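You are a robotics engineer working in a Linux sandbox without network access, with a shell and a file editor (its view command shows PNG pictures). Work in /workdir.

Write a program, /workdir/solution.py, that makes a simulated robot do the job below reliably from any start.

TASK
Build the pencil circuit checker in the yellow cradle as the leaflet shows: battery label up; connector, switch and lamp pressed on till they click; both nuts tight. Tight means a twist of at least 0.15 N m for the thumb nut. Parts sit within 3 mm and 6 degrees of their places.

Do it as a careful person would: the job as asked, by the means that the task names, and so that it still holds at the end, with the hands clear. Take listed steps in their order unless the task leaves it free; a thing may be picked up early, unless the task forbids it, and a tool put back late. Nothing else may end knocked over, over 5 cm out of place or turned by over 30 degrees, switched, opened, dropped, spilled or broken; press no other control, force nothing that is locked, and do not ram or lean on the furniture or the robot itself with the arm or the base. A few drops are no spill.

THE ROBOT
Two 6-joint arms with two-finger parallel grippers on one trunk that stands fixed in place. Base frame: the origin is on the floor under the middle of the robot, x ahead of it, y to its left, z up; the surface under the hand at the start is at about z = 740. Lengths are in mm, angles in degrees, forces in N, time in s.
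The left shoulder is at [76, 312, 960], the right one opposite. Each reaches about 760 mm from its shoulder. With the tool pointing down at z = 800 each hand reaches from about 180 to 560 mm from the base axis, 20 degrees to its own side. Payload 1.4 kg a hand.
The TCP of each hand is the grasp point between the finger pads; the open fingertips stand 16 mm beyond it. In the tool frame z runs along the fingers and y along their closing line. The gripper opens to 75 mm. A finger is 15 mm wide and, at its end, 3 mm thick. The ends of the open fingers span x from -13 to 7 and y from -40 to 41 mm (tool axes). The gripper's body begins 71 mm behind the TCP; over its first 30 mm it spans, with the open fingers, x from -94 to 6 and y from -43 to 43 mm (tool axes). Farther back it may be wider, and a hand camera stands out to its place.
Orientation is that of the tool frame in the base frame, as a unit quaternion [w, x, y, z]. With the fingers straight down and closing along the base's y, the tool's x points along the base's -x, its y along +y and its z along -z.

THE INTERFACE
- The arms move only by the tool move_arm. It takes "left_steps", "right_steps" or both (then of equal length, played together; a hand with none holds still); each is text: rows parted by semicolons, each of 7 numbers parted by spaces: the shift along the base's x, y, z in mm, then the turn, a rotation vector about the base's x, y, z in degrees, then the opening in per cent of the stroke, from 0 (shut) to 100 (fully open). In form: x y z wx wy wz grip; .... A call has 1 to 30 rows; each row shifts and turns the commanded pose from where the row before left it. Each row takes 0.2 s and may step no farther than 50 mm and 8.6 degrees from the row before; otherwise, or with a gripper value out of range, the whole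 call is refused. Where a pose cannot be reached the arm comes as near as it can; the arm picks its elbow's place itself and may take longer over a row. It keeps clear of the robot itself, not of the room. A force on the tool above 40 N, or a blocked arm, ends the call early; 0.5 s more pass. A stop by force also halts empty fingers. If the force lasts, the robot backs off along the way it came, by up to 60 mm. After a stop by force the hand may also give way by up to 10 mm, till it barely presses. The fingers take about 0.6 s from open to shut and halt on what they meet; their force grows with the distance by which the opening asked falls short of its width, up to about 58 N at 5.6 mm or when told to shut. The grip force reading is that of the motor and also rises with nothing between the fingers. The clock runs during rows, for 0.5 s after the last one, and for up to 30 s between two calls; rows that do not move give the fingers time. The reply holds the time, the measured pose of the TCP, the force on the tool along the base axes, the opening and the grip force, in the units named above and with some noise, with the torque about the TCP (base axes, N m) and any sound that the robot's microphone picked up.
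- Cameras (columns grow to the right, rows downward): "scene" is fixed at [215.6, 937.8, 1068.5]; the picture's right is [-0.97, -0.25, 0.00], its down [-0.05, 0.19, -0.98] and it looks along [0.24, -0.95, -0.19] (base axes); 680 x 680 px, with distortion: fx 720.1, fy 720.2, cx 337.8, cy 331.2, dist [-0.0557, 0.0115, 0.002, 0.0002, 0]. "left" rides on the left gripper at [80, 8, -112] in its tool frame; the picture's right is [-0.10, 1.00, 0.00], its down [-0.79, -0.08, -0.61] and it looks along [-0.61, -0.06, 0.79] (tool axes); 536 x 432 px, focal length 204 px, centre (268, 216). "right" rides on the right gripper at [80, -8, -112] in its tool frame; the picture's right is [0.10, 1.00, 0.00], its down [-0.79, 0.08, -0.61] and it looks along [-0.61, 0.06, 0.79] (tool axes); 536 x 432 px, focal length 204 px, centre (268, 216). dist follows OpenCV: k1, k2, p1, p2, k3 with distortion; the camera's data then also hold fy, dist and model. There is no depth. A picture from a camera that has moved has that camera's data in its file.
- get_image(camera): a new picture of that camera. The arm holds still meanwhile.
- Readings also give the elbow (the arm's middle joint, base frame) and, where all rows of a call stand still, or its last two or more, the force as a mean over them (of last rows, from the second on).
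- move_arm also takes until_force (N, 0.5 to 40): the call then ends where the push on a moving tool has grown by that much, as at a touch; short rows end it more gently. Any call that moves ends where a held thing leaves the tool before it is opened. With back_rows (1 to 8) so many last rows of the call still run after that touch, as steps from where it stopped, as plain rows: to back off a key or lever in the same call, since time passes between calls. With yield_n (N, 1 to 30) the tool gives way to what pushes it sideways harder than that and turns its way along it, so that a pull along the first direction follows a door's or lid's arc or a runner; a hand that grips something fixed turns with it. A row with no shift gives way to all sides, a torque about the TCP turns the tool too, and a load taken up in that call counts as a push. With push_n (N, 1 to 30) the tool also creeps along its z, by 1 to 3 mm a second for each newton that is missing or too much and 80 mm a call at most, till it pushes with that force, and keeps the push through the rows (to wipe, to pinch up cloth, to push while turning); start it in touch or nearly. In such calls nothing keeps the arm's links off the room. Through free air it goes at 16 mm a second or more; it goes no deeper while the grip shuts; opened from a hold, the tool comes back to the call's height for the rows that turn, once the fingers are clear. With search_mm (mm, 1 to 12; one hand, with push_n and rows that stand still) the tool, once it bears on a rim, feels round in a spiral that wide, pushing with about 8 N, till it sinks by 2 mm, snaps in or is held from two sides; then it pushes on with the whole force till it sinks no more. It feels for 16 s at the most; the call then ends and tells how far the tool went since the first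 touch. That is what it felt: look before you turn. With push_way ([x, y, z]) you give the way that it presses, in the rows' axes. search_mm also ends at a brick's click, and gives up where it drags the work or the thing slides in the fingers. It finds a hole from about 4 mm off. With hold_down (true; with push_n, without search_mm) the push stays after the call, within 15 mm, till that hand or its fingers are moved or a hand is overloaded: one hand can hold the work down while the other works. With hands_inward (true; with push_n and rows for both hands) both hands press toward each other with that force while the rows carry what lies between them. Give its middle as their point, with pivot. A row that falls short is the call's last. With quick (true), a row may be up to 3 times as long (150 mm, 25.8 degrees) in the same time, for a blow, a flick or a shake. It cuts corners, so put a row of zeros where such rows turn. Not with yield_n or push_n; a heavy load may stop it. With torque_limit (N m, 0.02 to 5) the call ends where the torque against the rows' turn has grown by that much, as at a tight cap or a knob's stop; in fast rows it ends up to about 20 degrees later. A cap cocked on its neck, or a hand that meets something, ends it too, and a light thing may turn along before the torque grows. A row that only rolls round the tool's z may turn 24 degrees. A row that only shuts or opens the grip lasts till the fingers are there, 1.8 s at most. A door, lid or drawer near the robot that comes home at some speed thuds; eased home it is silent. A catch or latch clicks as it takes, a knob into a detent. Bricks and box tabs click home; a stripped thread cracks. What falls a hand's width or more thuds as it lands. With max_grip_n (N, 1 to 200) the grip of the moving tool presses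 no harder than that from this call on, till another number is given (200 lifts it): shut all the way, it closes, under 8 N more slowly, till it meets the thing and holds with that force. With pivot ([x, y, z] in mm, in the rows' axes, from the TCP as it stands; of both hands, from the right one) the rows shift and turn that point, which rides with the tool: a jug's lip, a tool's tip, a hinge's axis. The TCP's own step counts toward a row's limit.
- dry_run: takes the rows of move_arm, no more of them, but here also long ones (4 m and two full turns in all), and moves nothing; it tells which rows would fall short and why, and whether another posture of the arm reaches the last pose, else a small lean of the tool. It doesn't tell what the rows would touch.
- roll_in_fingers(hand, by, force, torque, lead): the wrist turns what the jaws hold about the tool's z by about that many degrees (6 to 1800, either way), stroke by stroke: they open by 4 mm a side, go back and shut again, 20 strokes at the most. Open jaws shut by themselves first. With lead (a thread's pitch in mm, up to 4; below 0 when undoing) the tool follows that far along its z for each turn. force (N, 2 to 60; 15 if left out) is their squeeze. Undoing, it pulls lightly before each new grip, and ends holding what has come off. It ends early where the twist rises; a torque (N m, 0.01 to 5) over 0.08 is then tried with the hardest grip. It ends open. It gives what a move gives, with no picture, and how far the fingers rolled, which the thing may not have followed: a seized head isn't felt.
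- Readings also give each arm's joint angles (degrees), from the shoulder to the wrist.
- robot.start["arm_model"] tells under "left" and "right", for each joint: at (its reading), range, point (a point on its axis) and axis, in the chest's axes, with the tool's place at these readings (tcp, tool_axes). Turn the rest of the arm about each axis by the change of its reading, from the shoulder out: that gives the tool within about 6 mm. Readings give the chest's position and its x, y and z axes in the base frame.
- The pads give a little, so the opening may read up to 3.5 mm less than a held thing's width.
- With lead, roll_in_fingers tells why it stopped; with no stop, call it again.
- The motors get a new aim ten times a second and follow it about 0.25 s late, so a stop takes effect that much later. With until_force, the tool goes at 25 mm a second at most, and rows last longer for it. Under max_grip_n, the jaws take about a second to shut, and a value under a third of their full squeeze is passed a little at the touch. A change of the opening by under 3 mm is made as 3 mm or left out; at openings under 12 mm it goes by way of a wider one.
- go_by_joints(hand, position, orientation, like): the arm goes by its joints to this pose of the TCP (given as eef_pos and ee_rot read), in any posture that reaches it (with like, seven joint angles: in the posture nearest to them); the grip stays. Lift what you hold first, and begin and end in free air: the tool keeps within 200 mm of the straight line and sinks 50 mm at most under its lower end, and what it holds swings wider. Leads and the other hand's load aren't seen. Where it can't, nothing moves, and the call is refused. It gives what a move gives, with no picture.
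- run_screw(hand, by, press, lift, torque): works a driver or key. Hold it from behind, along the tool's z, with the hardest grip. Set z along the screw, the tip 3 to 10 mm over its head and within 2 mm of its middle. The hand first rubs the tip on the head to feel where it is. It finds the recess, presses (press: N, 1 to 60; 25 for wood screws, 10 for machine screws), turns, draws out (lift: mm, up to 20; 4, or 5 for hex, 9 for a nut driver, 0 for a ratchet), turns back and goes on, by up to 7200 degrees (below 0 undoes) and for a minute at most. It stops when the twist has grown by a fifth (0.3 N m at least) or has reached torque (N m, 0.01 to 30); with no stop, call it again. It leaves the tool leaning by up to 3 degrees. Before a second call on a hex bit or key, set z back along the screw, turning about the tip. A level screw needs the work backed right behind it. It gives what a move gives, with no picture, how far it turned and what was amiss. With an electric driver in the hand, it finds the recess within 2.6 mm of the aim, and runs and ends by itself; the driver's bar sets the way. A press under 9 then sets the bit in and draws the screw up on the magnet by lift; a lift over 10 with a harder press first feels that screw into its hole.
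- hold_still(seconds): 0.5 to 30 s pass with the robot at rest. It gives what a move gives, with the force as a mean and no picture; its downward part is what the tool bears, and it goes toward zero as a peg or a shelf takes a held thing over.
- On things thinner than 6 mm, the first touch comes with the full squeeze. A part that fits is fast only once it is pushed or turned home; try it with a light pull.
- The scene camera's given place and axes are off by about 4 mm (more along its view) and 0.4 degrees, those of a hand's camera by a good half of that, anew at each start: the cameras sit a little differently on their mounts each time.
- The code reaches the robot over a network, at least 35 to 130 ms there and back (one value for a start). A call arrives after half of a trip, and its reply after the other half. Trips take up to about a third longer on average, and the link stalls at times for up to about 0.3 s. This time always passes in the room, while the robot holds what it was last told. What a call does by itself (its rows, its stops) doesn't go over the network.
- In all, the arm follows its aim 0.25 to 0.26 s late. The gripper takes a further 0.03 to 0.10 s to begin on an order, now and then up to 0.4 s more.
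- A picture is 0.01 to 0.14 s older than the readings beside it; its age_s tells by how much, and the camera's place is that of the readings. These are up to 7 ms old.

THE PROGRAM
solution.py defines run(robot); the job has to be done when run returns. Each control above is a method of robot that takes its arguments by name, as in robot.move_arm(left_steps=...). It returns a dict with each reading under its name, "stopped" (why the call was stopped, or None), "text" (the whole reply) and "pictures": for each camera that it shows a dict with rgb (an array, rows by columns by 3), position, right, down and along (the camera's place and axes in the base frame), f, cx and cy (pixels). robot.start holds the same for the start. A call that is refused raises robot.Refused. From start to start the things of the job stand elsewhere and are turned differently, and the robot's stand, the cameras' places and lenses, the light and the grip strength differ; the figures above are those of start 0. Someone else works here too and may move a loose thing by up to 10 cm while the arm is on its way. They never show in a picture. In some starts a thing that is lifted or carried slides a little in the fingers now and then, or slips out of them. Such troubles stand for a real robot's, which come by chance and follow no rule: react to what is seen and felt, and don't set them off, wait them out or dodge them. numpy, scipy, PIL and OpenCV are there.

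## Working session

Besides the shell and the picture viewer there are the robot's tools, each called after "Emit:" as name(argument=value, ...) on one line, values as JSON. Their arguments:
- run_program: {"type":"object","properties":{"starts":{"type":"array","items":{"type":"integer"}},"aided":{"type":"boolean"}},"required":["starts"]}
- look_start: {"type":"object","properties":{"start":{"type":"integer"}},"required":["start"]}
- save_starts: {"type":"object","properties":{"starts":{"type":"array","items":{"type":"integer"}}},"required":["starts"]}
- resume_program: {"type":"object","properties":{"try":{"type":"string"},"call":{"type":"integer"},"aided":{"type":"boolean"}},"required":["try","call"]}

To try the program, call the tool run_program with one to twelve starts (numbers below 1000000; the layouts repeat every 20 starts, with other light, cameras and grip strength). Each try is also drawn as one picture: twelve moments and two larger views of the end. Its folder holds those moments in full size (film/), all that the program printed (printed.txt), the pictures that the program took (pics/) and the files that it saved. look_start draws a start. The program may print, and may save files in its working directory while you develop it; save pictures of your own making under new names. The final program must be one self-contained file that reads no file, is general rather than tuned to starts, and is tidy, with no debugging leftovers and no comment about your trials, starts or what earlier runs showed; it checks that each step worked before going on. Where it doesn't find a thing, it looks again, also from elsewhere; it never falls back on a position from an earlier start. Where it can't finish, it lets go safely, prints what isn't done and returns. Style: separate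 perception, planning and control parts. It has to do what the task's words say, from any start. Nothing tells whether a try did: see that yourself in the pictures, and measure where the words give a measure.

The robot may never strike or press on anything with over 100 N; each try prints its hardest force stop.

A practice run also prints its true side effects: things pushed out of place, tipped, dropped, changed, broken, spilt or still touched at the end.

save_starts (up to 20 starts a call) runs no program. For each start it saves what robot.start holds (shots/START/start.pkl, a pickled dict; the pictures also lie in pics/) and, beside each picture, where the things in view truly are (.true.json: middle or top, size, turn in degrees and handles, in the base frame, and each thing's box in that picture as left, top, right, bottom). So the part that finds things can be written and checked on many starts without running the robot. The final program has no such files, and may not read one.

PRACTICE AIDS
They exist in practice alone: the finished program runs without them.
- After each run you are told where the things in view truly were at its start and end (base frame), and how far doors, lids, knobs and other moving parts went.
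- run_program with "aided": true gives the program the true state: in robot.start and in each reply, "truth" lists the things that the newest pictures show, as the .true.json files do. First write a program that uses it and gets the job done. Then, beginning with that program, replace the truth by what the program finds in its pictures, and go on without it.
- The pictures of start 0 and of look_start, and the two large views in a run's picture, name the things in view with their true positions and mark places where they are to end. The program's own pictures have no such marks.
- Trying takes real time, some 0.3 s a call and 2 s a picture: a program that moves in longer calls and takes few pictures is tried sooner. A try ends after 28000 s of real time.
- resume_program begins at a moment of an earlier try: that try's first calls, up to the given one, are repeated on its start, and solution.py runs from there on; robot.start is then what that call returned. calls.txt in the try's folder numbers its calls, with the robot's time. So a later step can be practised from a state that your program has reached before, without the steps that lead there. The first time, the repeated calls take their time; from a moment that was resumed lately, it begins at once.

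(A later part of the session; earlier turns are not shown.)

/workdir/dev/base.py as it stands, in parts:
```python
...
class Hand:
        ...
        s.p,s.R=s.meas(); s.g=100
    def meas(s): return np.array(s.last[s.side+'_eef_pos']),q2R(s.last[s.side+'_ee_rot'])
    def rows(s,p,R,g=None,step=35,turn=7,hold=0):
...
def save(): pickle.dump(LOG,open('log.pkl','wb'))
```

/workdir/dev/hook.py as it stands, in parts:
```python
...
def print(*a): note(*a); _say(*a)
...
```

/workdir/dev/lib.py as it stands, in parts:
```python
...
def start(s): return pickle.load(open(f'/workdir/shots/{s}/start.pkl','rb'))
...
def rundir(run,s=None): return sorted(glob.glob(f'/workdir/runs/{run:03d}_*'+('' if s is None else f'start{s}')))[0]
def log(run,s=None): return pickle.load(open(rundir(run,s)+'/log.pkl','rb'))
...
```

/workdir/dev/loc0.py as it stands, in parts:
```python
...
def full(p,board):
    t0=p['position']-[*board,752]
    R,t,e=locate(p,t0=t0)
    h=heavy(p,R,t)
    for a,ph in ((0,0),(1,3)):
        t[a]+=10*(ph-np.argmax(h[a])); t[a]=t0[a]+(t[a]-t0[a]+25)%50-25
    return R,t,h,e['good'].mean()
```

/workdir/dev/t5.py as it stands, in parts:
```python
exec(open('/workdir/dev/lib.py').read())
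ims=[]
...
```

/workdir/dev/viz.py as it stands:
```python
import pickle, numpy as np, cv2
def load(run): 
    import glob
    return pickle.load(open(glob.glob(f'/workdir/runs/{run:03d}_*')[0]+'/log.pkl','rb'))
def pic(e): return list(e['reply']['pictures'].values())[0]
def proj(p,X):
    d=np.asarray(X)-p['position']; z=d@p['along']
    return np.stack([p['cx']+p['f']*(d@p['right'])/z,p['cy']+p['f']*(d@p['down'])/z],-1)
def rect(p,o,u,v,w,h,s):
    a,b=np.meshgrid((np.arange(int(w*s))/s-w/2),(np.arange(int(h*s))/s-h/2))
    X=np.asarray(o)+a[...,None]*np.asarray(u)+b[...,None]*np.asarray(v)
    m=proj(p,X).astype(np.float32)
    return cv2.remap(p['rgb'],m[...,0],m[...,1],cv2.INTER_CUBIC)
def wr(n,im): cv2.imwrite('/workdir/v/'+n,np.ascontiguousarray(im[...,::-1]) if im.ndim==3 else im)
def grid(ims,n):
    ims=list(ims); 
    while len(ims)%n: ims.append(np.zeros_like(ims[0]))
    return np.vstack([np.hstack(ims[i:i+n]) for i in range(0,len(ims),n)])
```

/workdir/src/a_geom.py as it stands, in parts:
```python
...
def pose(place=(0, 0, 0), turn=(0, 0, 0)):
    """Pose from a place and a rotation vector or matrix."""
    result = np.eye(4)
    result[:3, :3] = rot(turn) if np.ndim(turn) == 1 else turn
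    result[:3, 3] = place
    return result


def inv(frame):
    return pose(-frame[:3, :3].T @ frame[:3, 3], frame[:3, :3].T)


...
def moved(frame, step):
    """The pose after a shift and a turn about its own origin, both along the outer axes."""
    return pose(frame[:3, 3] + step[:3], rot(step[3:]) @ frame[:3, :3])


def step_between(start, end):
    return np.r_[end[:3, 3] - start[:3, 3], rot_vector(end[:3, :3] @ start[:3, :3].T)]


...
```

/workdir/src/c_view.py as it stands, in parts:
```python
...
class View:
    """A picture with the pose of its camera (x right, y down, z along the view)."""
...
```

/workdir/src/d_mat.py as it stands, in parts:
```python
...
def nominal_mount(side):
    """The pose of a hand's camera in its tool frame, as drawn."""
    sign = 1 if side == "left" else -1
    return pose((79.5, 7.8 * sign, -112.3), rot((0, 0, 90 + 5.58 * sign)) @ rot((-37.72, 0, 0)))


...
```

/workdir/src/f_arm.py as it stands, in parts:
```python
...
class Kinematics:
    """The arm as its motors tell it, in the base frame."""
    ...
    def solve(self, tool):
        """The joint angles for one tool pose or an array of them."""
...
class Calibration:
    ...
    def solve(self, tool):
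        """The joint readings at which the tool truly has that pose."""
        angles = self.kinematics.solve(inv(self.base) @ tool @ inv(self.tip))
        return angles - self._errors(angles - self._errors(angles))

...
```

```bash
cd /workdir && cat src/i_job.py dev/hook.py dev/lib.py tr.sh
```

```text
# ======================================================================================
# Control: the job
# ======================================================================================


class Step:
    """A part's place in the cradle and its way there.

    entry: how far above its place the part is free of the cradle.
    run_up: how far ahead of its place it is lowered, to be pushed home from there.
    """

    def __init__(self, name, kind, goal, entry, run_up=0.0):
        self.name, self.kind, self.goal, self.entry, self.run_up = name, kind, goal, entry, run_up

    def ways(self):
        """For each way in which the part may go in, poses that it passes."""
        if self.kind is NUT:
            return [[self.goal @ pose(turn=(0, 0, yaw - turn)) for turn in (0, 30, 60)] for yaw in range(0, 90, 15)]
        return [[self.goal, shifted(self.goal, (self.run_up, 0, 0))]]


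def leaflet(cradle):
    near, far = STUDS_X
    steps = [("battery", BATTERY, (-2.4, 0, 13.7), 0, 9),
             ("connector", CONNECTOR, (26.5, 0, 13.7), 0, 20, 5.5),
             ("right pencil", PENCIL, (30.6, -NOTCH_Y, 19), 0, 6.5),
             ("left pencil", PENCIL, (30.6, NOTCH_Y, 19), 0, 6.5),
             ("far clamp bar", BAR, (far, 0, 27), 90, 19.5),
             ("near clamp bar", BAR, (near, 0, 27), 90, 19.5),
             ("far thumb nut", NUT, (far, 0, 40.5), 0, 10.5),
             ("near thumb nut", NUT, (near, 0, 40.5), 0, 10.5),
             ("switch", SWITCH, (SOCKET_X, 15, 20), 90, 8),
             ("lamp", LAMP, (SOCKET_X, -15, 20), 90, 8)]
    return [Step(name, kind, cradle @ pose(place, (0, 0, yaw)), *way) for name, kind, place, yaw, *way in steps]


class Job:
    def __init__(self, robot):
        self.robot = robot
        self.hands = [Hand(robot, side) for side in ("left", "right")]
        self.bench = Bench()
        self.planner = Planner(self.hands, self.bench)

    def make_way_for(self, hand):
        for other in self.hands:
            if other is not hand:
                other.park()

    def look_at(self, place, distance, swing=0, hands=None):
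        """A list of one view of the place, or of none if no hand can get one."""
        vantage = self.planner.vantage(np.array(place, float), distance, swing, hands)
        if vantage is None:
            return []
        hand, tool = vantage
        self.make_way_for(hand)
        hand.travel(tool, FULL_OPENING)
        return [hand.look()]

    def get_bearings(self, hand, middle):
        """Ties a hand's readings to the mat, given roughly where the cradle is in the base frame."""
        self.make_way_for(hand)
        for back, height in ((50, 105), (80, 130), (20, 90)):
            hand.calibration = Calibration(hand.kinematics, pose(CRADLE_MIDDLE - middle))
            hand.tool = hand.calibration.true_pose(hand.angles)
            self.bench.base = hand.calibration.base
            ahead = max(CRADLE_MIDDLE[0] - back, self.bench.base[0, 3] + 290)
            hand.travel(pointing_down((ahead, 0, height), -hand.shoulder[1] / 15, 5), FULL_OPENING)
            shots = [(hand.photograph(), hand.opening)]
            hand.set_opening(30)
            shots.append((hand.photograph(), hand.opening))
            hand.mount = measure_mount(shots, nominal_mount(hand.side))
            view = View(shots[0][0], hand.tool @ hand.mount)
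            register(view)
            view.screens = gripper_bodies(view.camera @ inv(hand.mount), FULL_OPENING)
            shifts = [(x, y, 0) for x in range(-100, 101, 50) for y in range(-100, 101, 50)]
            (gain, due), shift = max((weigh(Thing(CRADLE, pose(shift)), [view], [(BOARD, pose(shift))]), shift)
                                     for shift in shifts)
            note('bearings', hand.side, view.registered, gain, due, shift, hand.mount[:3, 3])  #D
            if view.registered and gain > 0.6 * due > 0:
                tool = shifted(view.camera, -np.array(shift)) @ inv(hand.mount)
                hand.calibration.learn(hand.angles, tool)
                hand.tool, self.bench.base = tool, hand.calibration.base
                return apply(inv(self.bench.base), CRADLE_MIDDLE) * (1, 1, 0) + middle * (0, 0, 1)
        raise Trouble("the cradle and the mat could not be made out")

    def glimpse_cradle(self):
        level = TABLE_IN_BASE - TABLE_LEVEL
        sightings = [sight_cradle(View(self.robot.start["pictures"][camera]), level) for camera in ("left", "right")]
        middle, _ = max(sightings, key=lambda sighting: sighting[1])
        if middle is None:
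            middle, _ = sight_cradle(View(self.robot.start["pictures"]["scene"]), level)
        if middle is None:
            raise Trouble("no yellow cradle is in sight")
        return middle

    def sweep(self, hand, swing=0):
        """Views of the half of the board on a hand's side."""
        side = np.sign(hand.shoulder[1])
        places = [(-70, 30), (-70, 160), (-70, 280), (85, 280), (85, 160), (85, 30)]
        return [view for x, y in places for view in self.look_at((x, side * y, 0), 225, swing, [hand])]

    def survey(self):
        middle, views = self.glimpse_cradle(), []
        for hand in reversed(self.hands):
            middle = self.get_bearings(hand, middle)
            views += self.sweep(hand)
        self.bench.discover(views, 1.05)
        self.bench.discover_rests(views)

    def search(self, kind, near=()):
        """Looks for a missing part: at the places given first, then all over the board."""
        for swing, least_merit in ((25, 1.05), (-25, 0.9)):
            for place in near:
                views = self.look_at(place, 200, swing) + self.look_at(place, 200, -swing / 2)
                self.bench.forget_vanished(views)
                self.bench.discover(views, least_merit)
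                if any(thing.kind is kind for thing in self.bench.loose):
                    return
            for hand in sorted(self.hands, key=lambda hand: hand.parked):
                views = self.sweep(hand, swing)
                self.bench.forget_vanished(views)
                self.bench.discover(views, least_merit)
                if any(thing.kind is kind for thing in self.bench.loose):
                    return
        raise Trouble(f"no {kind.name} is to be found")

    def recheck(self, thing, view):
        """Brings a loose thing's pose up to date; it is trouble if it is not where it was."""
        scenery = self.bench.scenery(thing)
        seen, support = refine(thing, [view], scenery)
        gain, due = weigh(seen, [view], scenery)
        note('   recheck', step_between(thing.frame, seen.frame)[[0, 1, 5]], '%.2f %.2f %.0f' % (support, gain / (due + 1), due))  #D
        if gain / (due + 100) + support < 1.0:
            self.bench.loose.remove(thing)
            self.bench.discover([view], 1.15)
            raise Trouble(f"the {thing.kind.name} is not where it was")
        thing.frame = seen.frame

    def pick(self, thing, transfer):
        hand, grip = transfer.hand, transfer.grip
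        thing.frame = transfer.source
        self.make_way_for(hand)
        above = corners_of([thing.body])[:, 2].max() - thing.place[2] + 9
        hand.travel(raised(thing.frame @ grip.tool, above + 18), transfer.opening)
        self.recheck(thing, hand.look())
        hand.approach(raised(thing.frame @ grip.tool, above))
        self.recheck(thing, hand.look())
        for _ in range(3):
            hand.move(thing.frame @ grip.tool)
            self.recheck(thing, hand.look())
            miss = step_between(hand.tool, thing.frame @ grip.tool)
            note('   at grip', miss)  #D
            if norm(miss[:3]) < 1.2:
                break
        hand.touching = True
        hand.set_opening(max(grip.width - 8, 0), pace=3, max_grip_n=200)
        view = hand.look()
        self.bench.loose.remove(thing)
        if not -4.5 < hand.opening - grip.width < 2:
            raise Trouble(f"the fingers missed the {thing.kind.name}")
        seen, support = refine(thing, [view], self.bench.scenery())
        hand.held = Thing(thing.kind, inv(hand.tool) @ seen.frame)
        note('   gripped', step_between(inv(grip.tool), hand.held.frame), '%.2f' % support, 'moved', step_between(thing.frame, seen.frame)[[0, 1, 5]])  #D

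    def watch(self, hand):
        """The pose of the thing in a hand, from a new picture."""
        view = hand.look()
        thing = Thing(hand.held.kind, hand.tool @ hand.held.frame)
        axes = hand.tool[:3, :3]
        freedom = np.zeros((6, 5))
        freedom[:3, 0], freedom[:3, 1], freedom[3:, 2:] = (0, 0, 2), 0.5 * axes[:, 1], axes * (0.5, 2, 1)
        seen, support = refine(thing, [view], self.bench.scenery(), freedom)
        gain, due = weigh(seen, [view], self.bench.scenery())
        note('   watch', seen.place, 'in hand', step_between(hand.held.frame, inv(hand.tool) @ seen.frame), '%.2f %.2f' % (support, gain / (due + 1)))  #D
        hand.held.frame = inv(hand.tool) @ seen.frame
        return seen.frame

    def carry(self, hand, target):
        opening = hand.opening
        hand.travel(target @ inv(hand.held.frame))
        if hand.opening < opening - 2.5:
            raise Trouble(f"the {hand.held.kind.name} slipped out of the fingers")
        self.watch(hand)

    def line_up(self, hand, target):
        for attempt in range(6):
            hand.approach(target @ inv(hand.held.frame))
            miss = step_between(self.watch(hand), target)
            note('   line up', miss)  #D
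            if norm(miss[:2]) < 0.35 + 0.08 * attempt and abs(miss[2]) < 1.5 and norm(miss[3:]) < 1.5:
                return

    def lower(self, hand, target):
        hand.move(target @ inv(hand.held.frame), pace=3.0, touching=True)
        miss = step_between(self.watch(hand), target)
        note('   lowered', miss)  #D
        return miss

    def press(self, hand, goal, way):
        way, bias, hand.heard = np.array(way, float), np.zeros(6), ""
        target = goal @ inv(hand.held.frame)
        for force in (4, 8, 12, 16, 20, 24, 28, 32):
            stopped = hand.lean(moved(target, bias), force * way)
            hand.look()
            miss = step_between(hand.tool @ hand.held.frame, goal)
            note('   press', force, miss)  #D
            if stopped or "click" in hand.heard:
                break
            miss[:3] -= way * (miss[:3] @ way)
            bias += 0.6 * miss
        hand.move(shifted(target, way * ((hand.tool - target)[:3, 3] @ way)), touching=True)
        self.watch(hand)
        return "click" in hand.heard

    def let_go(self, hand, grip):
        hand.set_opening(grip.width + RELEASE_GAP, pace=3)
        hand.held = None

    def fit(self, step, transfer):
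        hand, goal = transfer.hand, transfer.destination
        start = shifted(goal, (step.run_up, 0, 0))
        self.carry(hand, raised(start, step.entry + 12))
        self.line_up(hand, raised(start, step.entry + 2.5))
        self.lower(hand, raised(start, step.entry - 3))
        if step.kind is CONNECTOR:
            self.lower(hand, raised(start, 4))
            self.lower(hand, start)
            self.press(hand, goal, (-1, 0, 0))
        elif step.kind is NUT:
            hand._read(self.robot.roll_in_fingers(hand=hand.side, by=1800, lead=1, torque=0.22))
            for _ in range(3):
                hand.look()
                note(hand.tool[:3, 3])
                hand._read(self.robot.roll_in_fingers(hand=hand.side, by=1800, lead=1, torque=0.22))
            hand.aim, hand.asked_opening = hand.reading, hand.opening
        elif step.kind in (SWITCH, LAMP):
            self.press(hand, goal, (0, 0, -1))
        else:
            self.lower(hand, raised(start, -1))
        self.let_go(hand, transfer.grip)
        hand.move(raised(hand.tool, 30))
        seen, support = refine(Thing(step.kind, goal), [hand.look()], self.bench.scenery())
        note('  FITTED', step.name, step_between(goal, seen.frame), '%.2f' % support)  #D
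        self.bench.fitted.append(seen)

    def lay_down(self, transfer):
        hand, kind = transfer.hand, transfer.hand.held.kind
        self.carry(hand, raised(transfer.destination, 20))
        self.line_up(hand, raised(transfer.destination, 10))
        self.lower(hand, transfer.destination)
        self.let_go(hand, transfer.grip)
        hand.move(raised(hand.tool, 30))
        self.bench.discover(self.look_at(transfer.destination[:3, 3], 190, hands=[hand]), 1.05)

    def clear_room(self, steps):
        """Moves the parts away that the pencils would come to lie over."""
        room = Obstacles([(PENCIL_ROOM, self.bench.cradle)])
        for thing in list(self.bench.loose):
            if thing.kind is not PENCIL and room.clearance([thing.body], 1) < 1:
                transfer = self.planner.by_way_of_mat(thing, next(step for step in steps if step.kind is thing.kind))
                self.pick(thing, transfer)
                self.lay_down(transfer)

    def advance(self, step):
        if not any(thing.kind is step.kind for thing in self.bench.loose):
            self.search(step.kind)
        things = [thing for thing in self.bench.loose if thing.kind is step.kind]
        for plan, thing in itertools.product((self.planner.straight_in, self.planner.by_way_of_mat), things):
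            transfer = plan(thing, step)
            if transfer:
                self.pick(thing, transfer)
                if transfer.final:
                    self.fit(step, transfer)
                else:
                    self.lay_down(transfer)
                return transfer.final
        raise Trouble(f"no hand can take the {step.kind.name}")

    def recover(self):
        for hand in self.hands:
            if not hand.parked:
                hand.set_opening(hand.opening + 8)
                hand.held = None
                hand.travel(raised(hand.tool, 30))

    def build(self):
        self.survey()
        steps = leaflet(self.bench.cradle)
        for step in steps:
            note('STEP', step.name)  #D
            for _ in range(6):
                try:
                    if step.kind is PENCIL:
                        self.clear_room(steps)
                    if self.advance(step):
                        break
                except Trouble as trouble:
                    print(f"{step.name}: {trouble}")
                    self.recover()
        self.make_way_for(None)


def run(robot):
    Job(robot).build()


# ---------------- dev hooks
import pickle as _pk, time as _time, traceback as _tb
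np.set_printoptions(suppress=True,linewidth=200,precision=2)
_say=print; _trace=open('trace.txt','w')
def note(*a): _say(*a,file=_trace,flush=True)
def print(*a): note(*a); _say(*a)
LOG=[]; _STD=('eef_pos','ee_rot','ft_force','ft_torque','gripper_width','grip_force','joint angles','elbow','mean force')
class _Robot:
    def __init__(s,r): s.r=r; s.start=r.start; s.Refused=r.Refused; s.n=0; s.t0=_time.time(); s.truth=r.start.get('truth')
    def __getattr__(s,name):
        def call(**kw):
            rep=getattr(s.r,name)(**kw); s.n+=1
            if 'truth' in rep: s.truth=rep['truth']
            if name!='get_image':
                side='left' if 'left_steps' in kw or kw.get('hand')=='left' else 'right'
                rows=np.array([[float(x) for x in r.split()] for r in kw[side+'_steps'].split(';')]) if name=='move_arm' else np.zeros((1,7))
                extra={k:v for k,v in rep.items() if not k.endswith(_STD) and k not in ('text','t','pictures','truth','chest position','chest axes') and 'joints allow' not in k and v is not None}
                note('  #%d t=%.0f/%.0f'%(s.n,rep['t'],_time.time()-s.t0),side[0],name if name!='move_arm' else len(rows),rows[:,:6].sum(0).round(1),'g%.0f'%(rows[-1,6]*.75),{k:v for k,v in kw.items() if 'steps' not in k} or '','F',rep.get(side+'_mean force',rep[side+'_ft_force']),'T',rep[side+'_ft_torque'],'w',rep[side+'_gripper_width'],rep[side+'_grip_force'],extra or '')
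                LOG.append(dict(kind='move',n=s.n,side=side,kw=kw,reply={k:v for k,v in rep.items() if k!='pictures'}))
            return rep
        return call
_look=Hand.look
def _logged_look(self):
    before=self.tool; v=_look(self)
    LOG.append(dict(kind='view',n=self.robot.n,side=self.side,camera=v.camera,registered=v.registered,tool=self.tool,opening=self.opening,truth=self.robot.truth,angles=self.angles,held=self.held and (self.held.kind.name,self.held.frame)))
    e=step_between(before,self.tool)
    note('  #%d look'%self.robot.n,self.tool[:3,3].round(1),'off',e.round(1),'' if v.registered else 'NOT REGISTERED')
    return v
Hand.look=_logged_look
_run=run
def run(robot):
    try: _run(_Robot(robot))
    finally: _pk.dump(LOG,open('log.pkl','wb'))
import glob,pickle,json,time,sys
sys.path.insert(0,'/workdir/dev')
for _f in sorted(glob.glob('/workdir/src/*.py')): exec(compile(open(_f).read(),_f,'exec'))
from viz import wr,grid
np.set_printoptions(suppress=True,linewidth=200,precision=2)
def start(s): return pickle.load(open(f'/workdir/shots/{s}/start.pkl','rb'))
def truth(s):
    th={}
    for c in ('scene','left','right'):
        for t in json.load(open(f'/workdir/shots/{s}/pics/000_{c}.true.json'))['things']: th[(t['name'],tuple(t['centre']))]=t
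    return list(th.values())
def overlay(v,bodies,size=500,pad=8,flip=True,screens=(),dots=True):
    pts=np.vstack([v.project(apply(fr,visible_edges(v,sol,fr,list(screens))[0])) for sol,fr in bodies])
    allp=np.vstack([v.project(apply(fr,s.corners)) for sol,fr in bodies for s in sol])
    c=(allp.min(0)+allp.max(0))/2; w=(allp.max(0)-allp.min(0)).max()+2*pad; s=size/w
    M=np.array([[s,0,size/2-s*c[0]],[0,s,size/2-s*c[1]]])
    im=np.clip(cv2.warpAffine(v.rgb,M,(size,size),flags=cv2.INTER_CUBIC),0,255).astype(np.uint8)
    if dots:
        for p in pts*s+M[:,2]: cv2.circle(im,(int(round(p[0])),int(round(p[1]))),1,(255,0,255),-1)
    return np.ascontiguousarray(im[::-1,::-1] if flip else im)
PAL=np.uint8([(30,120,80),(0,0,0),(255,255,255),(255,0,0),(0,0,255),(255,220,0),(200,150,110),(150,150,150)])
def rundir(run,s=None): return sorted(glob.glob(f'/workdir/runs/{run:03d}_*'+('' if s is None else f'start{s}')))[0]
def log(run,s=None): return pickle.load(open(rundir(run,s)+'/log.pkl','rb'))
def picture(d,n,side):
    if n:
        calls=[int(l.split()[0]) for l in open(d+'/calls.txt') if 'get_image' in l]
        files=sorted(int(f.split('/')[-1].split('_')[0]) for f in glob.glob(d+'/pics/*.png'))
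        n=files[calls.index(n)-len(calls)]
    p=json.load(open(f'{d}/pics/{n:03d}_{side}.json')); p['rgb']=cv2.imread(f'{d}/pics/{n:03d}_{side}.png')[...,::-1].copy(); return p
def views(run,s=None,only=None):
    d=rundir(run,s); out={}
    for e in log(run,s):
        if e['kind']=='view' and (only is None or e['n'] in only):
            try: p=picture(d,e['n'],e['side'])
            except FileNotFoundError: continue
            v=View(p,e['camera']); v.registered=e['registered']; v.screens=gripper_bodies(e['tool'],e['opening']); v.e=e; v.pic=p; out[e['n']]=v
    return out
def board_of(s): return np.array([t for t in truth(s%20) if 'board' in t['name']][0]['centre'])*[1,1,0]+[0,0,752]
def crop(v,c,r=22,size=160,img=None,interp=cv2.INTER_CUBIC):
    p=v.project(np.array(c,float)); w=2*r*v.focal/((c-v.eye)@v.camera[:3,2]); s=size/w
    M=np.array([[s,0,size/2-s*p[0]],[0,s,size/2-s*p[1]]])
    return np.ascontiguousarray(np.clip(cv2.warpAffine(v.rgb if img is None else img,M,(size,size),flags=interp),0,255).astype(np.uint8)[::-1,::-1])
def label(im,t,c=(255,255,0)):
    im=np.ascontiguousarray(im); cv2.putText(im,str(t),(2,12),0,.42,c,1); return im
KINDS={'kit battery':(BATTERY,90,-1.4),'battery connector':(CONNECTOR,90,.7),'probe pencil':(PENCIL,0,0),'clamp bar':(BAR,0,0),'thumb nut':(NUT,0,0),'plug-in switch':(SWITCH,0,0),'plug-in lamp':(LAMP,0,0)}
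def true_things(tr,b):
    out=[]
    for t in tr:
        if t['name'] in KINDS:
            k,dy,dx=KINDS[t['name']]
            if abs(t['tilt']-(90 if k in (BATTERY,CONNECTOR,PENCIL) else 0))>10: continue
            R=rot((0,0,t['yaw']+dy)); c=t['centre']-b+R[:,0]*dx
            out.append((k,k.resting(c,R,t['foot_top_z'][0]-752)))
    return out
SETS=[(7,3),(8,20),(8,29),(8,33),(8,35),(8,48)]
#!/bin/sh
# tr.sh run start from to : part of a trace
sed -n "/$3/,/$4/p" /workdir/runs/$(printf %03d $1)_start$2/trace.txt | sed 's/array//g; s/  */ /g; s/\[ /[/g; s/ \]/]/g; s/-0\.\([] ]\)/0\1/g; s/\([0-9]\)\.\([] ,]\)/\1\2/g; s/, / /g; s/\([-[ ]\)0\./\1./g' | cut -c1-${5:-220}
```

```bash
cd /workdir && ls runs runs/010_start5 && head -c 900 runs/010_start5/calls.txt && ls runs/010_start5/pics | head -5 && ls runs/010_start5/pics | wc -l && cat runs/010_start5/pics/$(ls runs/010_start5/pics | grep json | head -1) && grep -rn "get_image" dev/*.py | head
```

```text
runs:
002_start1
003_start9
004_start13
005_start11
006_start11
006_start4
006_start7
007_start3
008_start20
008_start29
008_start33
008_start35
008_start37
008_start48
009_start33
010_start10
010_start19
010_start5

runs/010_start5:
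calls.txt
film
film.png
log.pkl
pics
printed.txt
solution.py
trace.txt
1 3.5 s move_arm
2 6.3 s move_arm
3 6.4 s get_image
4 7.7 s move_arm
5 7.8 s get_image
6 10.2 s move_arm
7 10.4 s get_image
8 12.7 s move_arm
9 12.9 s get_image
10 15.3 s move_arm
11 15.4 s get_image
12 18.4 s move_arm
13 18.6 s get_image
14 20.9 s move_arm
15 21.0 s get_image
16 23.6 s move_arm
17 23.7 s get_image
18 28.3 s move_arm
19 32.5 s move_arm
20 32.7 s get_image
21 34.1 s move_arm
22 34.3 s get_image
23 37.1 s move_arm
24 37.2 s get_image
25 39.5 s move_arm
26 39.7 s get_image
27 42.0 s move_arm
28 42.2 s get_image
29 45.2 s move_arm
30 45.3 s get_image
31 47.6 s move_arm
32 47.7 s get_image
33 50.1 s move_arm
34 50.2 s get_image
35 73.7 s move_arm
36 73.9 s get_image
37 76.2 s move_arm
38 76.3 s get_image
39 77.9 s move_arm
40 78.0 s get_image
41 80.4 s move_arm
42 80.5 s get_image
43 85.2 s move_arm
44 85.3 s get_image
45 87.5 s move_arm
46 87.6 s get_image
47 89.2 s move_arm000_left.json
000_left.png
000_right.json
000_right.png
000_scene.json
462
{"position": [226.0, 144.6, 1082.2], "right": [0.1031, 0.9946, -0.0025], "down": [0.7836, -0.0797, 0.6162], "along": [0.6127, -0.0656, -0.7877], "f": 203.9, "cx": 268.0, "cy": 216.0, "age_s": 0.022}dev/base.py:32:        L=s.r.get_image(camera=cam or s.side)
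dev/hook.py:16:            if name!='get_image':
dev/lib.py:26:        calls=[int(l.split()[0]) for l in open(d+'/calls.txt') if 'get_image' in l]
```

```bash
cd /workdir && ./tr.sh 10 5 "STEP battery" "STEP connector" 200 | head -70
```

```text
STEP battery
 plan battery True 10.6 ('left' 'open 39/26' ([0  0  14.2]) 'pick z,x' ([0 -0 -1]) ([-1 0 0]) 'put' ([-2.4 0  13.7]) ([0 0 1]) ([0 0 -1]) ([-1 0 0]))
 #35 t=74/97 l 12 [-23.1 237.2 -47.1 2.1 9 16.8] g39 F [.9 -.2 1.0] T [.0 .04 -.02] w 38.9 .1 
 #36 look [50.7 258.9 58.7] off [.5 1.4 .4 0 -.1 0] 
 recheck [.13 .09 .1] .56 1.08 5318
 #37 t=76/100 l 8 [-2.6 -3.4 -17.8 -.1 .3 -.4] g39 F [-1.2 .0 .0] T [.0 .03 .0] w 38.9 .1 
 #38 look [47.5 252.9 42] off [0 -.9 0 0 0 -.3] 
 recheck [.01 -.08 .08] .62 1.10 5972
 #39 t=78/102 l 4 [.7 2.6 -19.1 -.4 0 .1] g39 F [-.6 .4 .7] T [.0 .0 -.01] w 38.9 .0 
 #40 look [49.2 254.7 22.6] off [.3 .4 .3 0 -.2 -.2] 
 recheck [-.05 -.03 .01] .61 1.14 7261
 at grip [-1.07 .35 .26 -.15 .22 -.04]
 #41 t=80/105 l 7 [0 0 0 0 0 0] g18 {'max_grip_n': 200} F [-.58 -.14 .21] T [-.01 .02 -.01] w 25.5 50.9 
 #42 look [49.8 254.9 21.8] off [.2 1 .4 0 -.1 0] 
 gripped [.12 -.07 -1.05 -.29 .16 -.02] .60 moved [1.61 -.27 -.16]
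 #43 t=85/112 l 19 [-54.7 -261.6 27.4 -2.1 1.4 -.3] g18 F [.3 .8 -.1] T [-.02 .02 .0] w 25.5 50.5 
 #44 look [-4.2 2.4 46] off [-.2 .7 -.2 0 .1 -.1] 
 watch [-4.32 2.11 32.65] in hand [0 -.09 .21 .04 .35 .2] .56 .29
 #45 t=88/116 l 7 [1.9 -1.8 -7.1 .3 -.5 .9] g18 F [.2 .3 .5] T [-.04 -.01 .0] w 25.5 50.1 
 #46 look [-2.5 .4 39.8] off [-.4 .1 .1 .2 -.1 -.2] 
 watch [-2.53 .16 26.42] in hand [0 0 -.03 .01 -.03 .13] .55 .27
 line up [.13 -.16 -1.22 -.03 -.13 -.14]
 #47 t=89/120 l 4 [.1 .3 -6.2 .1 -.2 -.2] g18 F [-.4 1.1 -.1] T [-.01 .01 .02] w 25.5 50.0 
 #48 look [-.6 0 34.2] off [1.3 1.5 .3 .1 .1 .2] 
 watch [-.52 -.15 20.83] in hand [0 -.01 .07 -.02 .1 .05] .51 .29
 lowered [-1.88 .15 -1.13 -.11 .07 -.12]
 #49 t=91/123 l 4 [-.2 -.1 -7.1 0 -.1 0] g18 F [-1.9 .4 -.4] T [-.01 .0 .03] w 25.5 50.2 
 #50 look [-.3 -.1 27.8] off [-.1 .6 .3 .1 .1 0] 
 watch [-.22 -.28 14.33] in hand [0 -.02 .05 .05 .09 -.03] .54 .32
 lowered [-2.18 .28 -1.63 -.07 -.04 -.01]
 #51 t=93/127 l 5 [0 0 0 0 0 0] g31 F [-.32 .24 .44] T [-.01 .0 -.02] w 30.8 .0 
 #52 t=95/130 l 5 [2.3 -.6 30.8 0 0 .1] g31 F [2.4 -1.2 -.6] T [.03 .0 .02] w 30.8 .0 
 #53 look [1.2 -.9 54] off [-.7 .7 -.8 .2 .1 -.1] 
 FITTED battery [1.52 .03 0 0 0 -.03] .57
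STEP connector
```

```bash
cd /workdir && sed -n 25,36p dev/base.py && cat > dev/u1.py <<'E'
exec(open('/workdir/dev/lib.py').read())
def rd(rep,side):
    return pose(rep[side+'_eef_pos'],Rotation.from_quat(np.roll(rep[side+'_ee_rot'],-1)).as_matrix())
for s in (5,10,19):
    L=log(10,s); d=rundir(10,s); st=start(s)
    for side in ('left','right'):
        v=View(st['pictures'][side]); m=inv(rd(st,side))@v.told
        print(s,side,'start',step_between(nominal_mount(side),m))
    last=None; out={'left':[],'right':[]}
    calls=[int(l.split()[0]) for l in open(d+'/calls.txt') if 'get_image' in l]
    files=sorted(int(f.split('/')[-1].split('_')[0]) for f in glob.glob(d+'/pics/*.png'))
    for e in L:
        if e['kind']=='move': last=e
        elif last and last['side']==e['side'] and last['n']==e['n']-1:
            n=files[calls.index(e['n'])-len(calls)]
            try: p=json.load(open(f"{d}/pics/{n:03d}_{e['side']}.json"))
            except FileNotFoundError: continue
            p['rgb']=np.zeros((2,2,3)); v=View(p)
            out[e['side']].append(step_between(nominal_mount(e['side']),inv(rd(last['reply'],e['side']))@v.told))
    for k,o in out.items(): print(s,k,len(o),np.mean(o,0),np.std(o,0))
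print({k:v for k,v in last['reply'].items()})
E
OMP_NUM_THREADS=1 python3 dev/u1.py
```

```text
        print('%s t=%.1f cmd'%(s.side,L['t']),s.p.round(1),'err',(p-s.p).round(1),logR(R@s.R.T).round(1),'F',L[s.side+'_ft_force'],'w',L[s.side+'_gripper_width'],L['stopped'],list(L.get('pictures',{})),'%.1fs'%(time.time()-t0))
        LOG.append(dict(kind='move',side=s.side,cp=s.p.copy(),cR=s.R.copy(),reply=L))
        return L
    def go(s,p,R=None,g=None,step=35,turn=7,hold=0,**kw):
        return s.send(s.rows(p,s.R if R is None else R,g,step,turn,hold),**kw)
    def pic(s,cam=None):
        t0=time.time()
        L=s.r.get_image(camera=cam or s.side)
        print('pic',len(LOG),'%.1fs'%(time.time()-t0))
        LOG.append(dict(kind='pic',side=s.side,cp=s.p.copy(),cR=s.R.copy(),reply=L,last={k:v for k,v in s.last.items() if k!='pictures'}))
        return L
def save(): pickle.dump(LOG,open('log.pkl','wb'))
5 left start [-0.12  0.77 -0.41 -0.05  0.04 -0.  ]
5 right start [ 0.25 -0.04 -0.03 -0.08  0.09  0.06]
5 left 132 [-0.12  0.47 -0.37 -0.04 -0.01  0.06] [0.28 0.25 0.17 0.05 0.05 0.05]
5 right 92 [ 0.02  0.05  0.04 -0.02 -0.02  0.03] [0.19 0.18 0.18 0.05 0.05 0.05]
10 left start [-0.44  0.63 -0.34 -0.01  0.11 -0.04]
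10 right start [ 0.08 -0.13 -0.05 -0.08  0.04  0.01]
10 left 228 [-0.03  0.43 -0.38 -0.01  0.02  0.02] [0.47 0.32 0.18 0.06 0.05 0.05]
10 right 37 [ 0.06  0.07  0.01 -0.04  0.   -0.  ] [0.17 0.2  0.15 0.04 0.06 0.04]
19 left start [ 0.06 -0.29 -0.46 -0.01  0.05 -0.06]
19 right start [-0.19 -0.01 -0.01 -0.02  0.03 -0.06]
19 left 113 [ 0.   -0.4  -0.27 -0.03 -0.02 -0.02] [0.4  0.31 0.17 0.05 0.05 0.05]
19 right 74 [-0.02 -0.06  0.08 -0.02 -0.04 -0.06] [0.2  0.19 0.17 0.05 0.05 0.04]
{'stopped': None, 'text': "t: 1056.2\nleft_eef_pos: [257.2, 431.7, 966.5]\nleft_ee_rot: [-0.009, 0.047, 0.999, -0.002]\nleft_ft_force: [0.5, 1.6, 0.5]\nleft_mean force: [0.89, -0.23, 0.13]\nleft_ft_torque: [-0.04, 0.01, 0.0]\nleft_gripper_width: 26.8\nleft_grip_force: 0.0\nleft_joint angles: [-27.8, 1.1, 0.0, 106.7, 73.1, 90.3, -33.1]\nleft_elbow: [82.0, 312.1, 1224.1]\nright_eef_pos: [254.9, -427.6, 962.8]\nright_ee_rot: [-0.007, 0.007, 1.0, 0.009]\nright_ft_force: [-1.9, 1.1, -0.1]\nright_mean force: [-0.87, 0.67, -0.7]\nright_ft_torque: [0.02, -0.03, -0.03]\nright_gripper_width: 20.4\nright_grip_force: 0.1\nright_joint angles: [-28.6, 1.0, 0.0, 107.6, 72.5, 89.4, -27.8]\nright_elbow: [81.9, -312.0, 1224.0]\nright joints allow a turn about the tool's z of: [160.0, -90.0]\nchest position: [-0.1, 0.1, 960.0]\nchest axes: [[1.0, 0.0, 0.0], [0.0, 1.0, 0.0], [0.0, 0.0, 1.0]]", 't': 1056.2, 'left_eef_pos': [257.2, 431.7, 966.5], 'left_ee_rot': [-0.009, 0.047, 0.999, -0.002], 'left_ft_force': [0.5, 1.6, 0.5], 'left_mean force': [0.89, -0.23, 0.13], 'left_ft_torque': [-0.04, 0.01, 0.0], 'left_gripper_width': 26.8, 'left_grip_force': 0.0, 'left_joint angles': [-27.8, 1.1, 0.0, 106.7, 73.1, 90.3, -33.1], 'left_elbow': [82.0, 312.1, 1224.1], 'right_eef_pos': [254.9, -427.6, 962.8], 'right_ee_rot': [-0.007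, 0.007, 1.0, 0.009], 'right_ft_force': [-1.9, 1.1, -0.1], 'right_mean force': [-0.87, 0.67, -0.7], 'right_ft_torque': [0.02, -0.03, -0.03], 'right_gripper_width': 20.4, 'right_grip_force': 0.1, 'right_joint angles': [-28.6, 1.0, 0.0, 107.6, 72.5, 89.4, -27.8], 'right_elbow': [81.9, -312.0, 1224.0], "right joints allow a turn about the tool's z of": [160.0, -90.0], 'chest position': [-0.1, 0.1, 960.0], 'chest axes': [[1.0, 0.0, 0.0], [0.0, 1.0, 0.0], [0.0, 0.0, 1.0]], 'truth': [{'name': 'kit battery', 'centre': [373.0, -45.0, 766.0], 'size': [26.0, 18.0, 49.0], 'yaw': -90.0, 'tilt': 90, 'foot_top_z': [757.0, 774.0]}, {'name': 'probe pencil', 'centre': [405.0, -68.0, 771.0], 'size': [7.0, 8.0, 172.0], 'yaw': 180.0, 'tilt': 90, 'foot_top_z': [767.0, 774.0]}, {'name': 'probe pencil', 'centre': [406.0, -22.0, 771.0], 'size': [7.0, 8.0, 172.0], 'yaw': 180.0, 'tilt': 90, 'foot_top_z': [767.0, 774.0]}, {'name': 'clamp bar', 'centre': [331.0, -45.0, 779.0], 'size': [62.0, 14.0, 9.0], 'yaw': -91.0, 'tilt': 0, 'foot_top_z': [774.0, 783.0]}, {'name': 'clamp bar', 'centre': [425.0, -46.0, 779.0], 'size': [62.0, 14.0, 9.0], 'yaw': -90.0, 'tilt': 0, 'foot_top_z': [774.0, 783.0]}, {'name': 'battery connector', 'centre': [345.0, 205.0, 759.0], 'size': [26.0, 14.0, 10.0], 'yaw': -46.0, 'tilt': 90, 'foot_top_z': [752.0, 766.0]}, {'name': 'thumb nut', 'centre': [331.0, -45.0, 790.0], 'size': [22.0, 22.0, 14.0], 'yaw': -159.0, 'tilt': 0, 'foot_top_z': [783.0, 797.0]}, {'name': 'thumb nut', 'centre': [425.0, -45.0, 790.0], 'size': [22.0, 22.0, 14.0], 'yaw': 64.0, 'tilt': 0, 'foot_top_z': [783.0, 797.0]}, {'name': 'plug-in switch', 'centre': [287.0, -30.0, 772.0], 'size': [20.0, 16.0, 26.0], 'yaw': -90.0, 'tilt': 0, 'foot_top_z': [759.0, 785.0]}, {'name': 'plug-in lamp', 'centre': [287.0, -60.0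, 775.0], 'size': [20.0, 16.0, 31.0], 'yaw': 90.0, 'tilt': 1, 'foot_top_z': [759.0, 790.0]}, {'name': 'sock tray', 'centre': [300.0, 513.0, 746.0], 'size': [350.0, 255.0, 12.0], 'yaw': -90.0, 'tilt': 0, 'foot_top_z': [740.0, 752.0]}, {'name': 'pink wiping cloth', 'centre': [526.0, 458.0, 766.0], 'corners': [[459.0, 400.0, 747.0], [561.0, 370.0, 753.0], [547.0, 552.0, 804.0], [491.0, 581.0, 786.0]], 'top_z': 826.0, 'own_corners': [[561.0, 370.0, 753.0], [549.0, 441.0, 745.0], [491.0, 581.0, 786.0], [564.0, 399.0, 777.0]], 'lies_open': 0.24}, {'name': 'washing tray', 'centre': [545.0, 513.0, 757.0], 'size': [355.0, 210.0, 35.0], 'yaw': -90.0, 'tilt': 0, 'foot_top_z': [740.0, 775.0]}, {'name': 'blue wiping cloth', 'centre': [545.0, 600.0, 762.0], 'corners': [[487.0, 679.0, 750.0], [522.0, 518.0, 745.0], [578.0, 543.0, 754.0], [603.0, 686.0, 757.0]], 'top_z': 798.0, 'own_corners': [[589.0, 583.0, 745.0], [533.0, 509.0, 746.0], [530.0, 638.0, 775.0], [603.0, 686.0, 757.0]], 'lies_open': 0.24}, {'name': 'checker cradle', 'centre': [354.0, -45.0, 773.0], 'size': [60.0, 163.0, 42.0], 'yaw': -90.0, 'tilt': 0, 'foot_top_z': [752.0, 794.0]}]}
```

```bash
cd /workdir && cat > dev/u2.py <<'E'
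exec(open('/workdir/dev/lib.py').read())
def rd(rep,side):
    return pose(rep[side+'_eef_pos'],Rotation.from_quat(np.roll(rep[side+'_ee_rot'],-1)).as_matrix())
np.set_printoptions(precision=1)
for s in (5,10,19):
    L=log(10,s); A=[];B=[]
    for i in range(3,len(L)):
        a,b,c,d=L[i-3:i+1]
        if [x['kind'] for x in (a,b,c,d)]==['move','view','move','view'] and len({x['side'] for x in (a,b,c,d)})==1 and d['held'] and b['held']:
            side=a['side']
            if side+'_steps' not in a['kw'] or side+'_steps' not in c['kw']: continue
            R=lambda e:np.array([[float(x) for x in r.split()] for r in e['kw'][side+'_steps'].split(';')])
            ra,rc=R(a),R(c)
            isapp=lambda r:len(r)>=7 and len(r)<10 and r[0,2]>0 and r[-3,2]<0
            row=np.r_[rc[:,:3].sum(0),step_between(rd(a['reply'],side),rd(c['reply'],side))[:3],step_between(b['tool'],d['tool'])[:3]]
            if isapp(ra) and isapp(rc): A.append(row)
            elif isapp(ra) and rc[:,2].sum()<-3: B.append(row)
    for nm,X in (('approach',A),('lower',B)):
        X=np.array(X); print(s,nm,len(X),'cmd rms',np.sqrt((X[:,:3]**2).mean(0)),'read-cmd',(X[:,3:6]-X[:,:3]).mean(0),(X[:,3:6]-X[:,:3]).std(0),'true-read',(X[:,6:]-X[:,3:6]).mean(0),(X[:,6:]-X[:,3:6]).std(0))
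        if s==10: print(np.c_[X[:,:3],X[:,3:6]-X[:,:3],X[:,6:]-X[:,3:6]][:22])
E
OMP_NUM_THREADS=1 python3 dev/u2.py
```

```text
5 approach 33 cmd rms [0.8 0.9 1.4] read-cmd [0.  0.  0.1] [0.6 0.8 1. ] true-read [ 0. -0.  0.] [0.2 0.3 0.2]
5 lower 13 cmd rms [0.6 0.8 8.1] read-cmd [0.1 0.1 0.6] [0.9 0.5 1.1] true-read [0.2 0.  0.2] [0.2 0.4 0.3]
10 approach 37 cmd rms [0.7 0.7 0.8] read-cmd [-0.1 -0.1  0. ] [0.6 0.7 0.7] true-read [0.1 0.  0.1] [0.2 0.2 0.2]
[[ 0.2  0.4  0.9 -0.9 -1.   0.1  0.   0.2 -0.3]
 [ 1.1  0.8 -0.  -0.5  0.2 -0.5 -0.4  0.2 -0.2]
 [ 0.6 -0.1  1.   1.1 -0.5  1.2  0.3 -0.5  0.6]
 [-1.3  0.7 -1.6 -0.7  1.1 -1.1  0.1  0.1 -0.1]
 [-1.2 -0.9  0.2 -0.5 -1.   0.1  0.4  0.4  0.4]
 [-0.9 -0.   0.5 -0.2 -1.3 -0.6  0.2 -0.1 -0. ]
 [-0.1  1.2  0.4  0.1 -0.   0.7 -0.1  0.1  0.1]
 [ 0.  -0.1 -0.7  0.1  0.   1.   0.1  0.2  0.1]
 [-0.3 -0.3 -1.2 -0.4 -0.1 -0.6  0.1 -0.   0. ]
 [-0.6 -0.3 -0.2  0.2 -0.6 -0.3 -0.   0.5  0.2]
 [-0.2  0.4  0.   0.3 -0.4 -0.1  0.1  0.2  0.1]
 [-0.3  0.2 -0.  -0.6  0.1 -0.4  0.3 -0.1 -0. ]
 [ 0.5 -0.1  0.2  0.1  0.3 -0.8  0.2 -0.3  0. ]
 [-1.2 -0.3 -1.   0.  -0.5  0.1  0.5  0.   0. ]
 [-0.4  0.3 -0.1 -0.1  0.4 -0.  -0.1  0.4  0.2]
 [ 0.2 -0.6  0.  -1.3  0.2 -0.3  0.1 -0.4 -0.1]
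 [ 1.4 -0.3  0.3  0.9 -0.1  0.4  0.1  0.   0.3]
 [ 1.   0.7 -0.7 -0.1 -0.4 -0.2  0.1  0.2  0.4]
 [-0.3 -1.1 -1.1  0.2  0.2 -0.  -0.1  0.   0.1]
 [-0.2 -0.4 -0.2 -0.3  0.2 -0.6  0.2  0.2 -0.2]
 [ 0.2 -0.2  0.5  0.7  0.3  0.1  0.1 -0.1  0.1]
 [-0.7 -0.5  0.2 -0.8 -0.3  0.   0.1  0.1  0.2]]
10 lower 15 cmd rms [0.6 0.8 7.9] read-cmd [ 0.1 -0.1  0.4] [0.5 0.5 0.7] true-read [-0.   0.2  0.1] [0.3 0.6 0.2]
[[  0.6  -1.4  -4.4  -0.1   0.3   0.7   0.4   0.6  -0. ]
 [  0.5   0.8 -10.6  -0.7   0.1   1.    0.1  -0.4   0.3]
 [  0.5   0.1  -9.6   0.6  -0.4   0.2  -0.3   0.6   0.3]
 [ -0.3  -0.3  -9.2   0.1  -1.    0.7  -0.6   1.3   0.2]
 [ -1.    0.  -11.    0.4  -1.2   0.2  -0.3   1.4   0.3]
 [ -0.2   0.3 -10.3   0.3  -0.4   0.3  -0.1   0.3  -0.2]
 [  0.9   0.3 -10.6   1.1  -0.4   0.4   0.3  -0.   -0. ]
 [ -0.3  -0.   -6.6  -0.9   0.2   0.4   0.3   0.3   0.1]
 [  0.1   0.9  -4.8   0.3   0.3  -0.9  -0.3  -0.4  -0. ]
 [  0.1   0.4  -5.7   0.2   0.6   0.3   0.1  -0.3  -0.2]
 [  0.7   0.3  -6.1   0.4   0.6  -0.1  -0.1  -0.2   0.3]
 [  0.1  -0.5  -4.5   0.1  -0.7   2.    0.6   0.8   0.5]
 [  0.1   1.2  -5.9  -0.7  -0.1  -0.3   0.2  -0.1  -0.3]
 [  0.4   0.5  -5.2   0.3   0.2   0.8  -0.4  -0.2   0.3]
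 [ -1.2  -2.   -7.9   0.1  -0.    1.2   0.2   0.1   0.1]]
19 approach 17 cmd rms [0.8 0.7 1.6] read-cmd [ 0.1 -0.1  0.3] [0.7 0.6 1.2] true-read [-0.  0.  0.] [0.2 0.3 0.3]
19 lower 11 cmd rms [0.4 0.5 7.8] read-cmd [0.5 0.1 0.6] [0.5 0.4 0.8] true-read [0.2 0.  0.1] [0.2 0.3 0.3]
```

```bash
cd /workdir && cat > dev/u3.py <<'E'
exec(open('/workdir/dev/lib.py').read())
import matplotlib; matplotlib.use('Agg'); import matplotlib.pyplot as plt
def rd(rep,side):
    return pose(rep[side+'_eef_pos'],Rotation.from_quat(np.roll(rep[side+'_ee_rot'],-1)).as_matrix())
s=10; side='left'
L=log(10,s); st=start(s); K=Kinematics(st,side); cmd=rd(st,side); q=K.solve(cmd); out=[]
for e in L:
    if e['kind']=='move' and e['side']==side:
        if side+'_steps' not in e['kw']: break
        rows=np.array([[float(x) for x in r.split()] for r in e['kw'][side+'_steps'].split(';')])
        qs=[q]
        for r in rows: cmd=moved(cmd,r[:6]); q=K.solve(cmd); qs.append(q)
        qs=np.array(qs)
        qr=K.solve(rd(e['reply'],side)); ja=np.delete(e['reply'][side+'_joint angles'],2)
        out.append(np.r_[e['n'],q-qr,q-qs[max(0,len(qs)-5)],qr,ja])
out=np.array(out); np.save('/tmp/o.npy',out)
f,ax=plt.subplots(6,1,figsize=(14,12))
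for j in range(6):
    ax[j].plot(out[:,0],out[:,1+j],'-',c='0.8'); ax[j].scatter(out[:,0],out[:,1+j],c=np.clip(out[:,7+j],-.5,.5),cmap='coolwarm',vmin=-.5,vmax=.5,edgecolors='k',zorder=3); ax[j].grid()
plt.tight_layout(); plt.savefig('v/u3.png',dpi=75)
print(out[:3,13:])
E
OMP_NUM_THREADS=1 python3 dev/u3.py
```

```text
Traceback (most recent call last):
  File "/workdir/dev/u3.py", line 2, in <module>
    import matplotlib; matplotlib.use('Agg'); import matplotlib.pyplot as plt
    ^^^^^^^^^^^^^^^^^
ModuleNotFoundError: No module named 'matplotlib'
```

```bash
cd /workdir && python3 - <<'E'
s=open('dev/u3.py').read()
s=s.replace("import matplotlib; matplotlib.use('Agg'); import matplotlib.pyplot as plt\n","")
s=s[:s.index('f,ax=')]+'''
im=np.full((900,1200,3),255,np.uint8)
for j in range(6):
    y=out[:,1+j]; lo,hi=y.min()-.05,y.max()+.05
    P=np.c_[40+np.arange(len(y))*1150/len(y),150*j+140-(y-lo)/(hi-lo)*130].astype(int)
    cv2.polylines(im,[P],False,(200,200,200))
    for p,d in zip(P,out[:,7+j]):
        c=np.clip(d/.4,-1,1); cv2.circle(im,tuple(map(int,p)),3,(int(160+95*c) if c>0 else int(160+160*c),int(160-160*abs(c)),int(160-160*c) if c>0 else int(160-95*c)),-1)
    cv2.putText(im,'J%d %.2f..%.2f'%(j+1,lo,hi),(2,150*j+12),0,.45,(0,0,0)); cv2.line(im,(0,150*j),(1200,150*j),(0,0,0))
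cv2.imwrite('v/u3.png',im[...,::-1]); print(out[:3,13:])
'''
open('dev/u3.py','w').write(s)
E
OMP_NUM_THREADS=1 python3 dev/u3.py
```

```text
[[-28.3    1.08 108.23  70.79  90.31 -28.07 -28.3    1.1  108.3   70.7   90.2  -28.2 ]
 [ 33.88  24.22 102.78  48.04  91.39  20.6   33.9   24.2  102.8   48.    91.4   20.6 ]
 [ 33.94  24.14 103.05  47.95  91.35  20.66  33.9   24.2  103.1   48.    91.4   20.6 ]]
```

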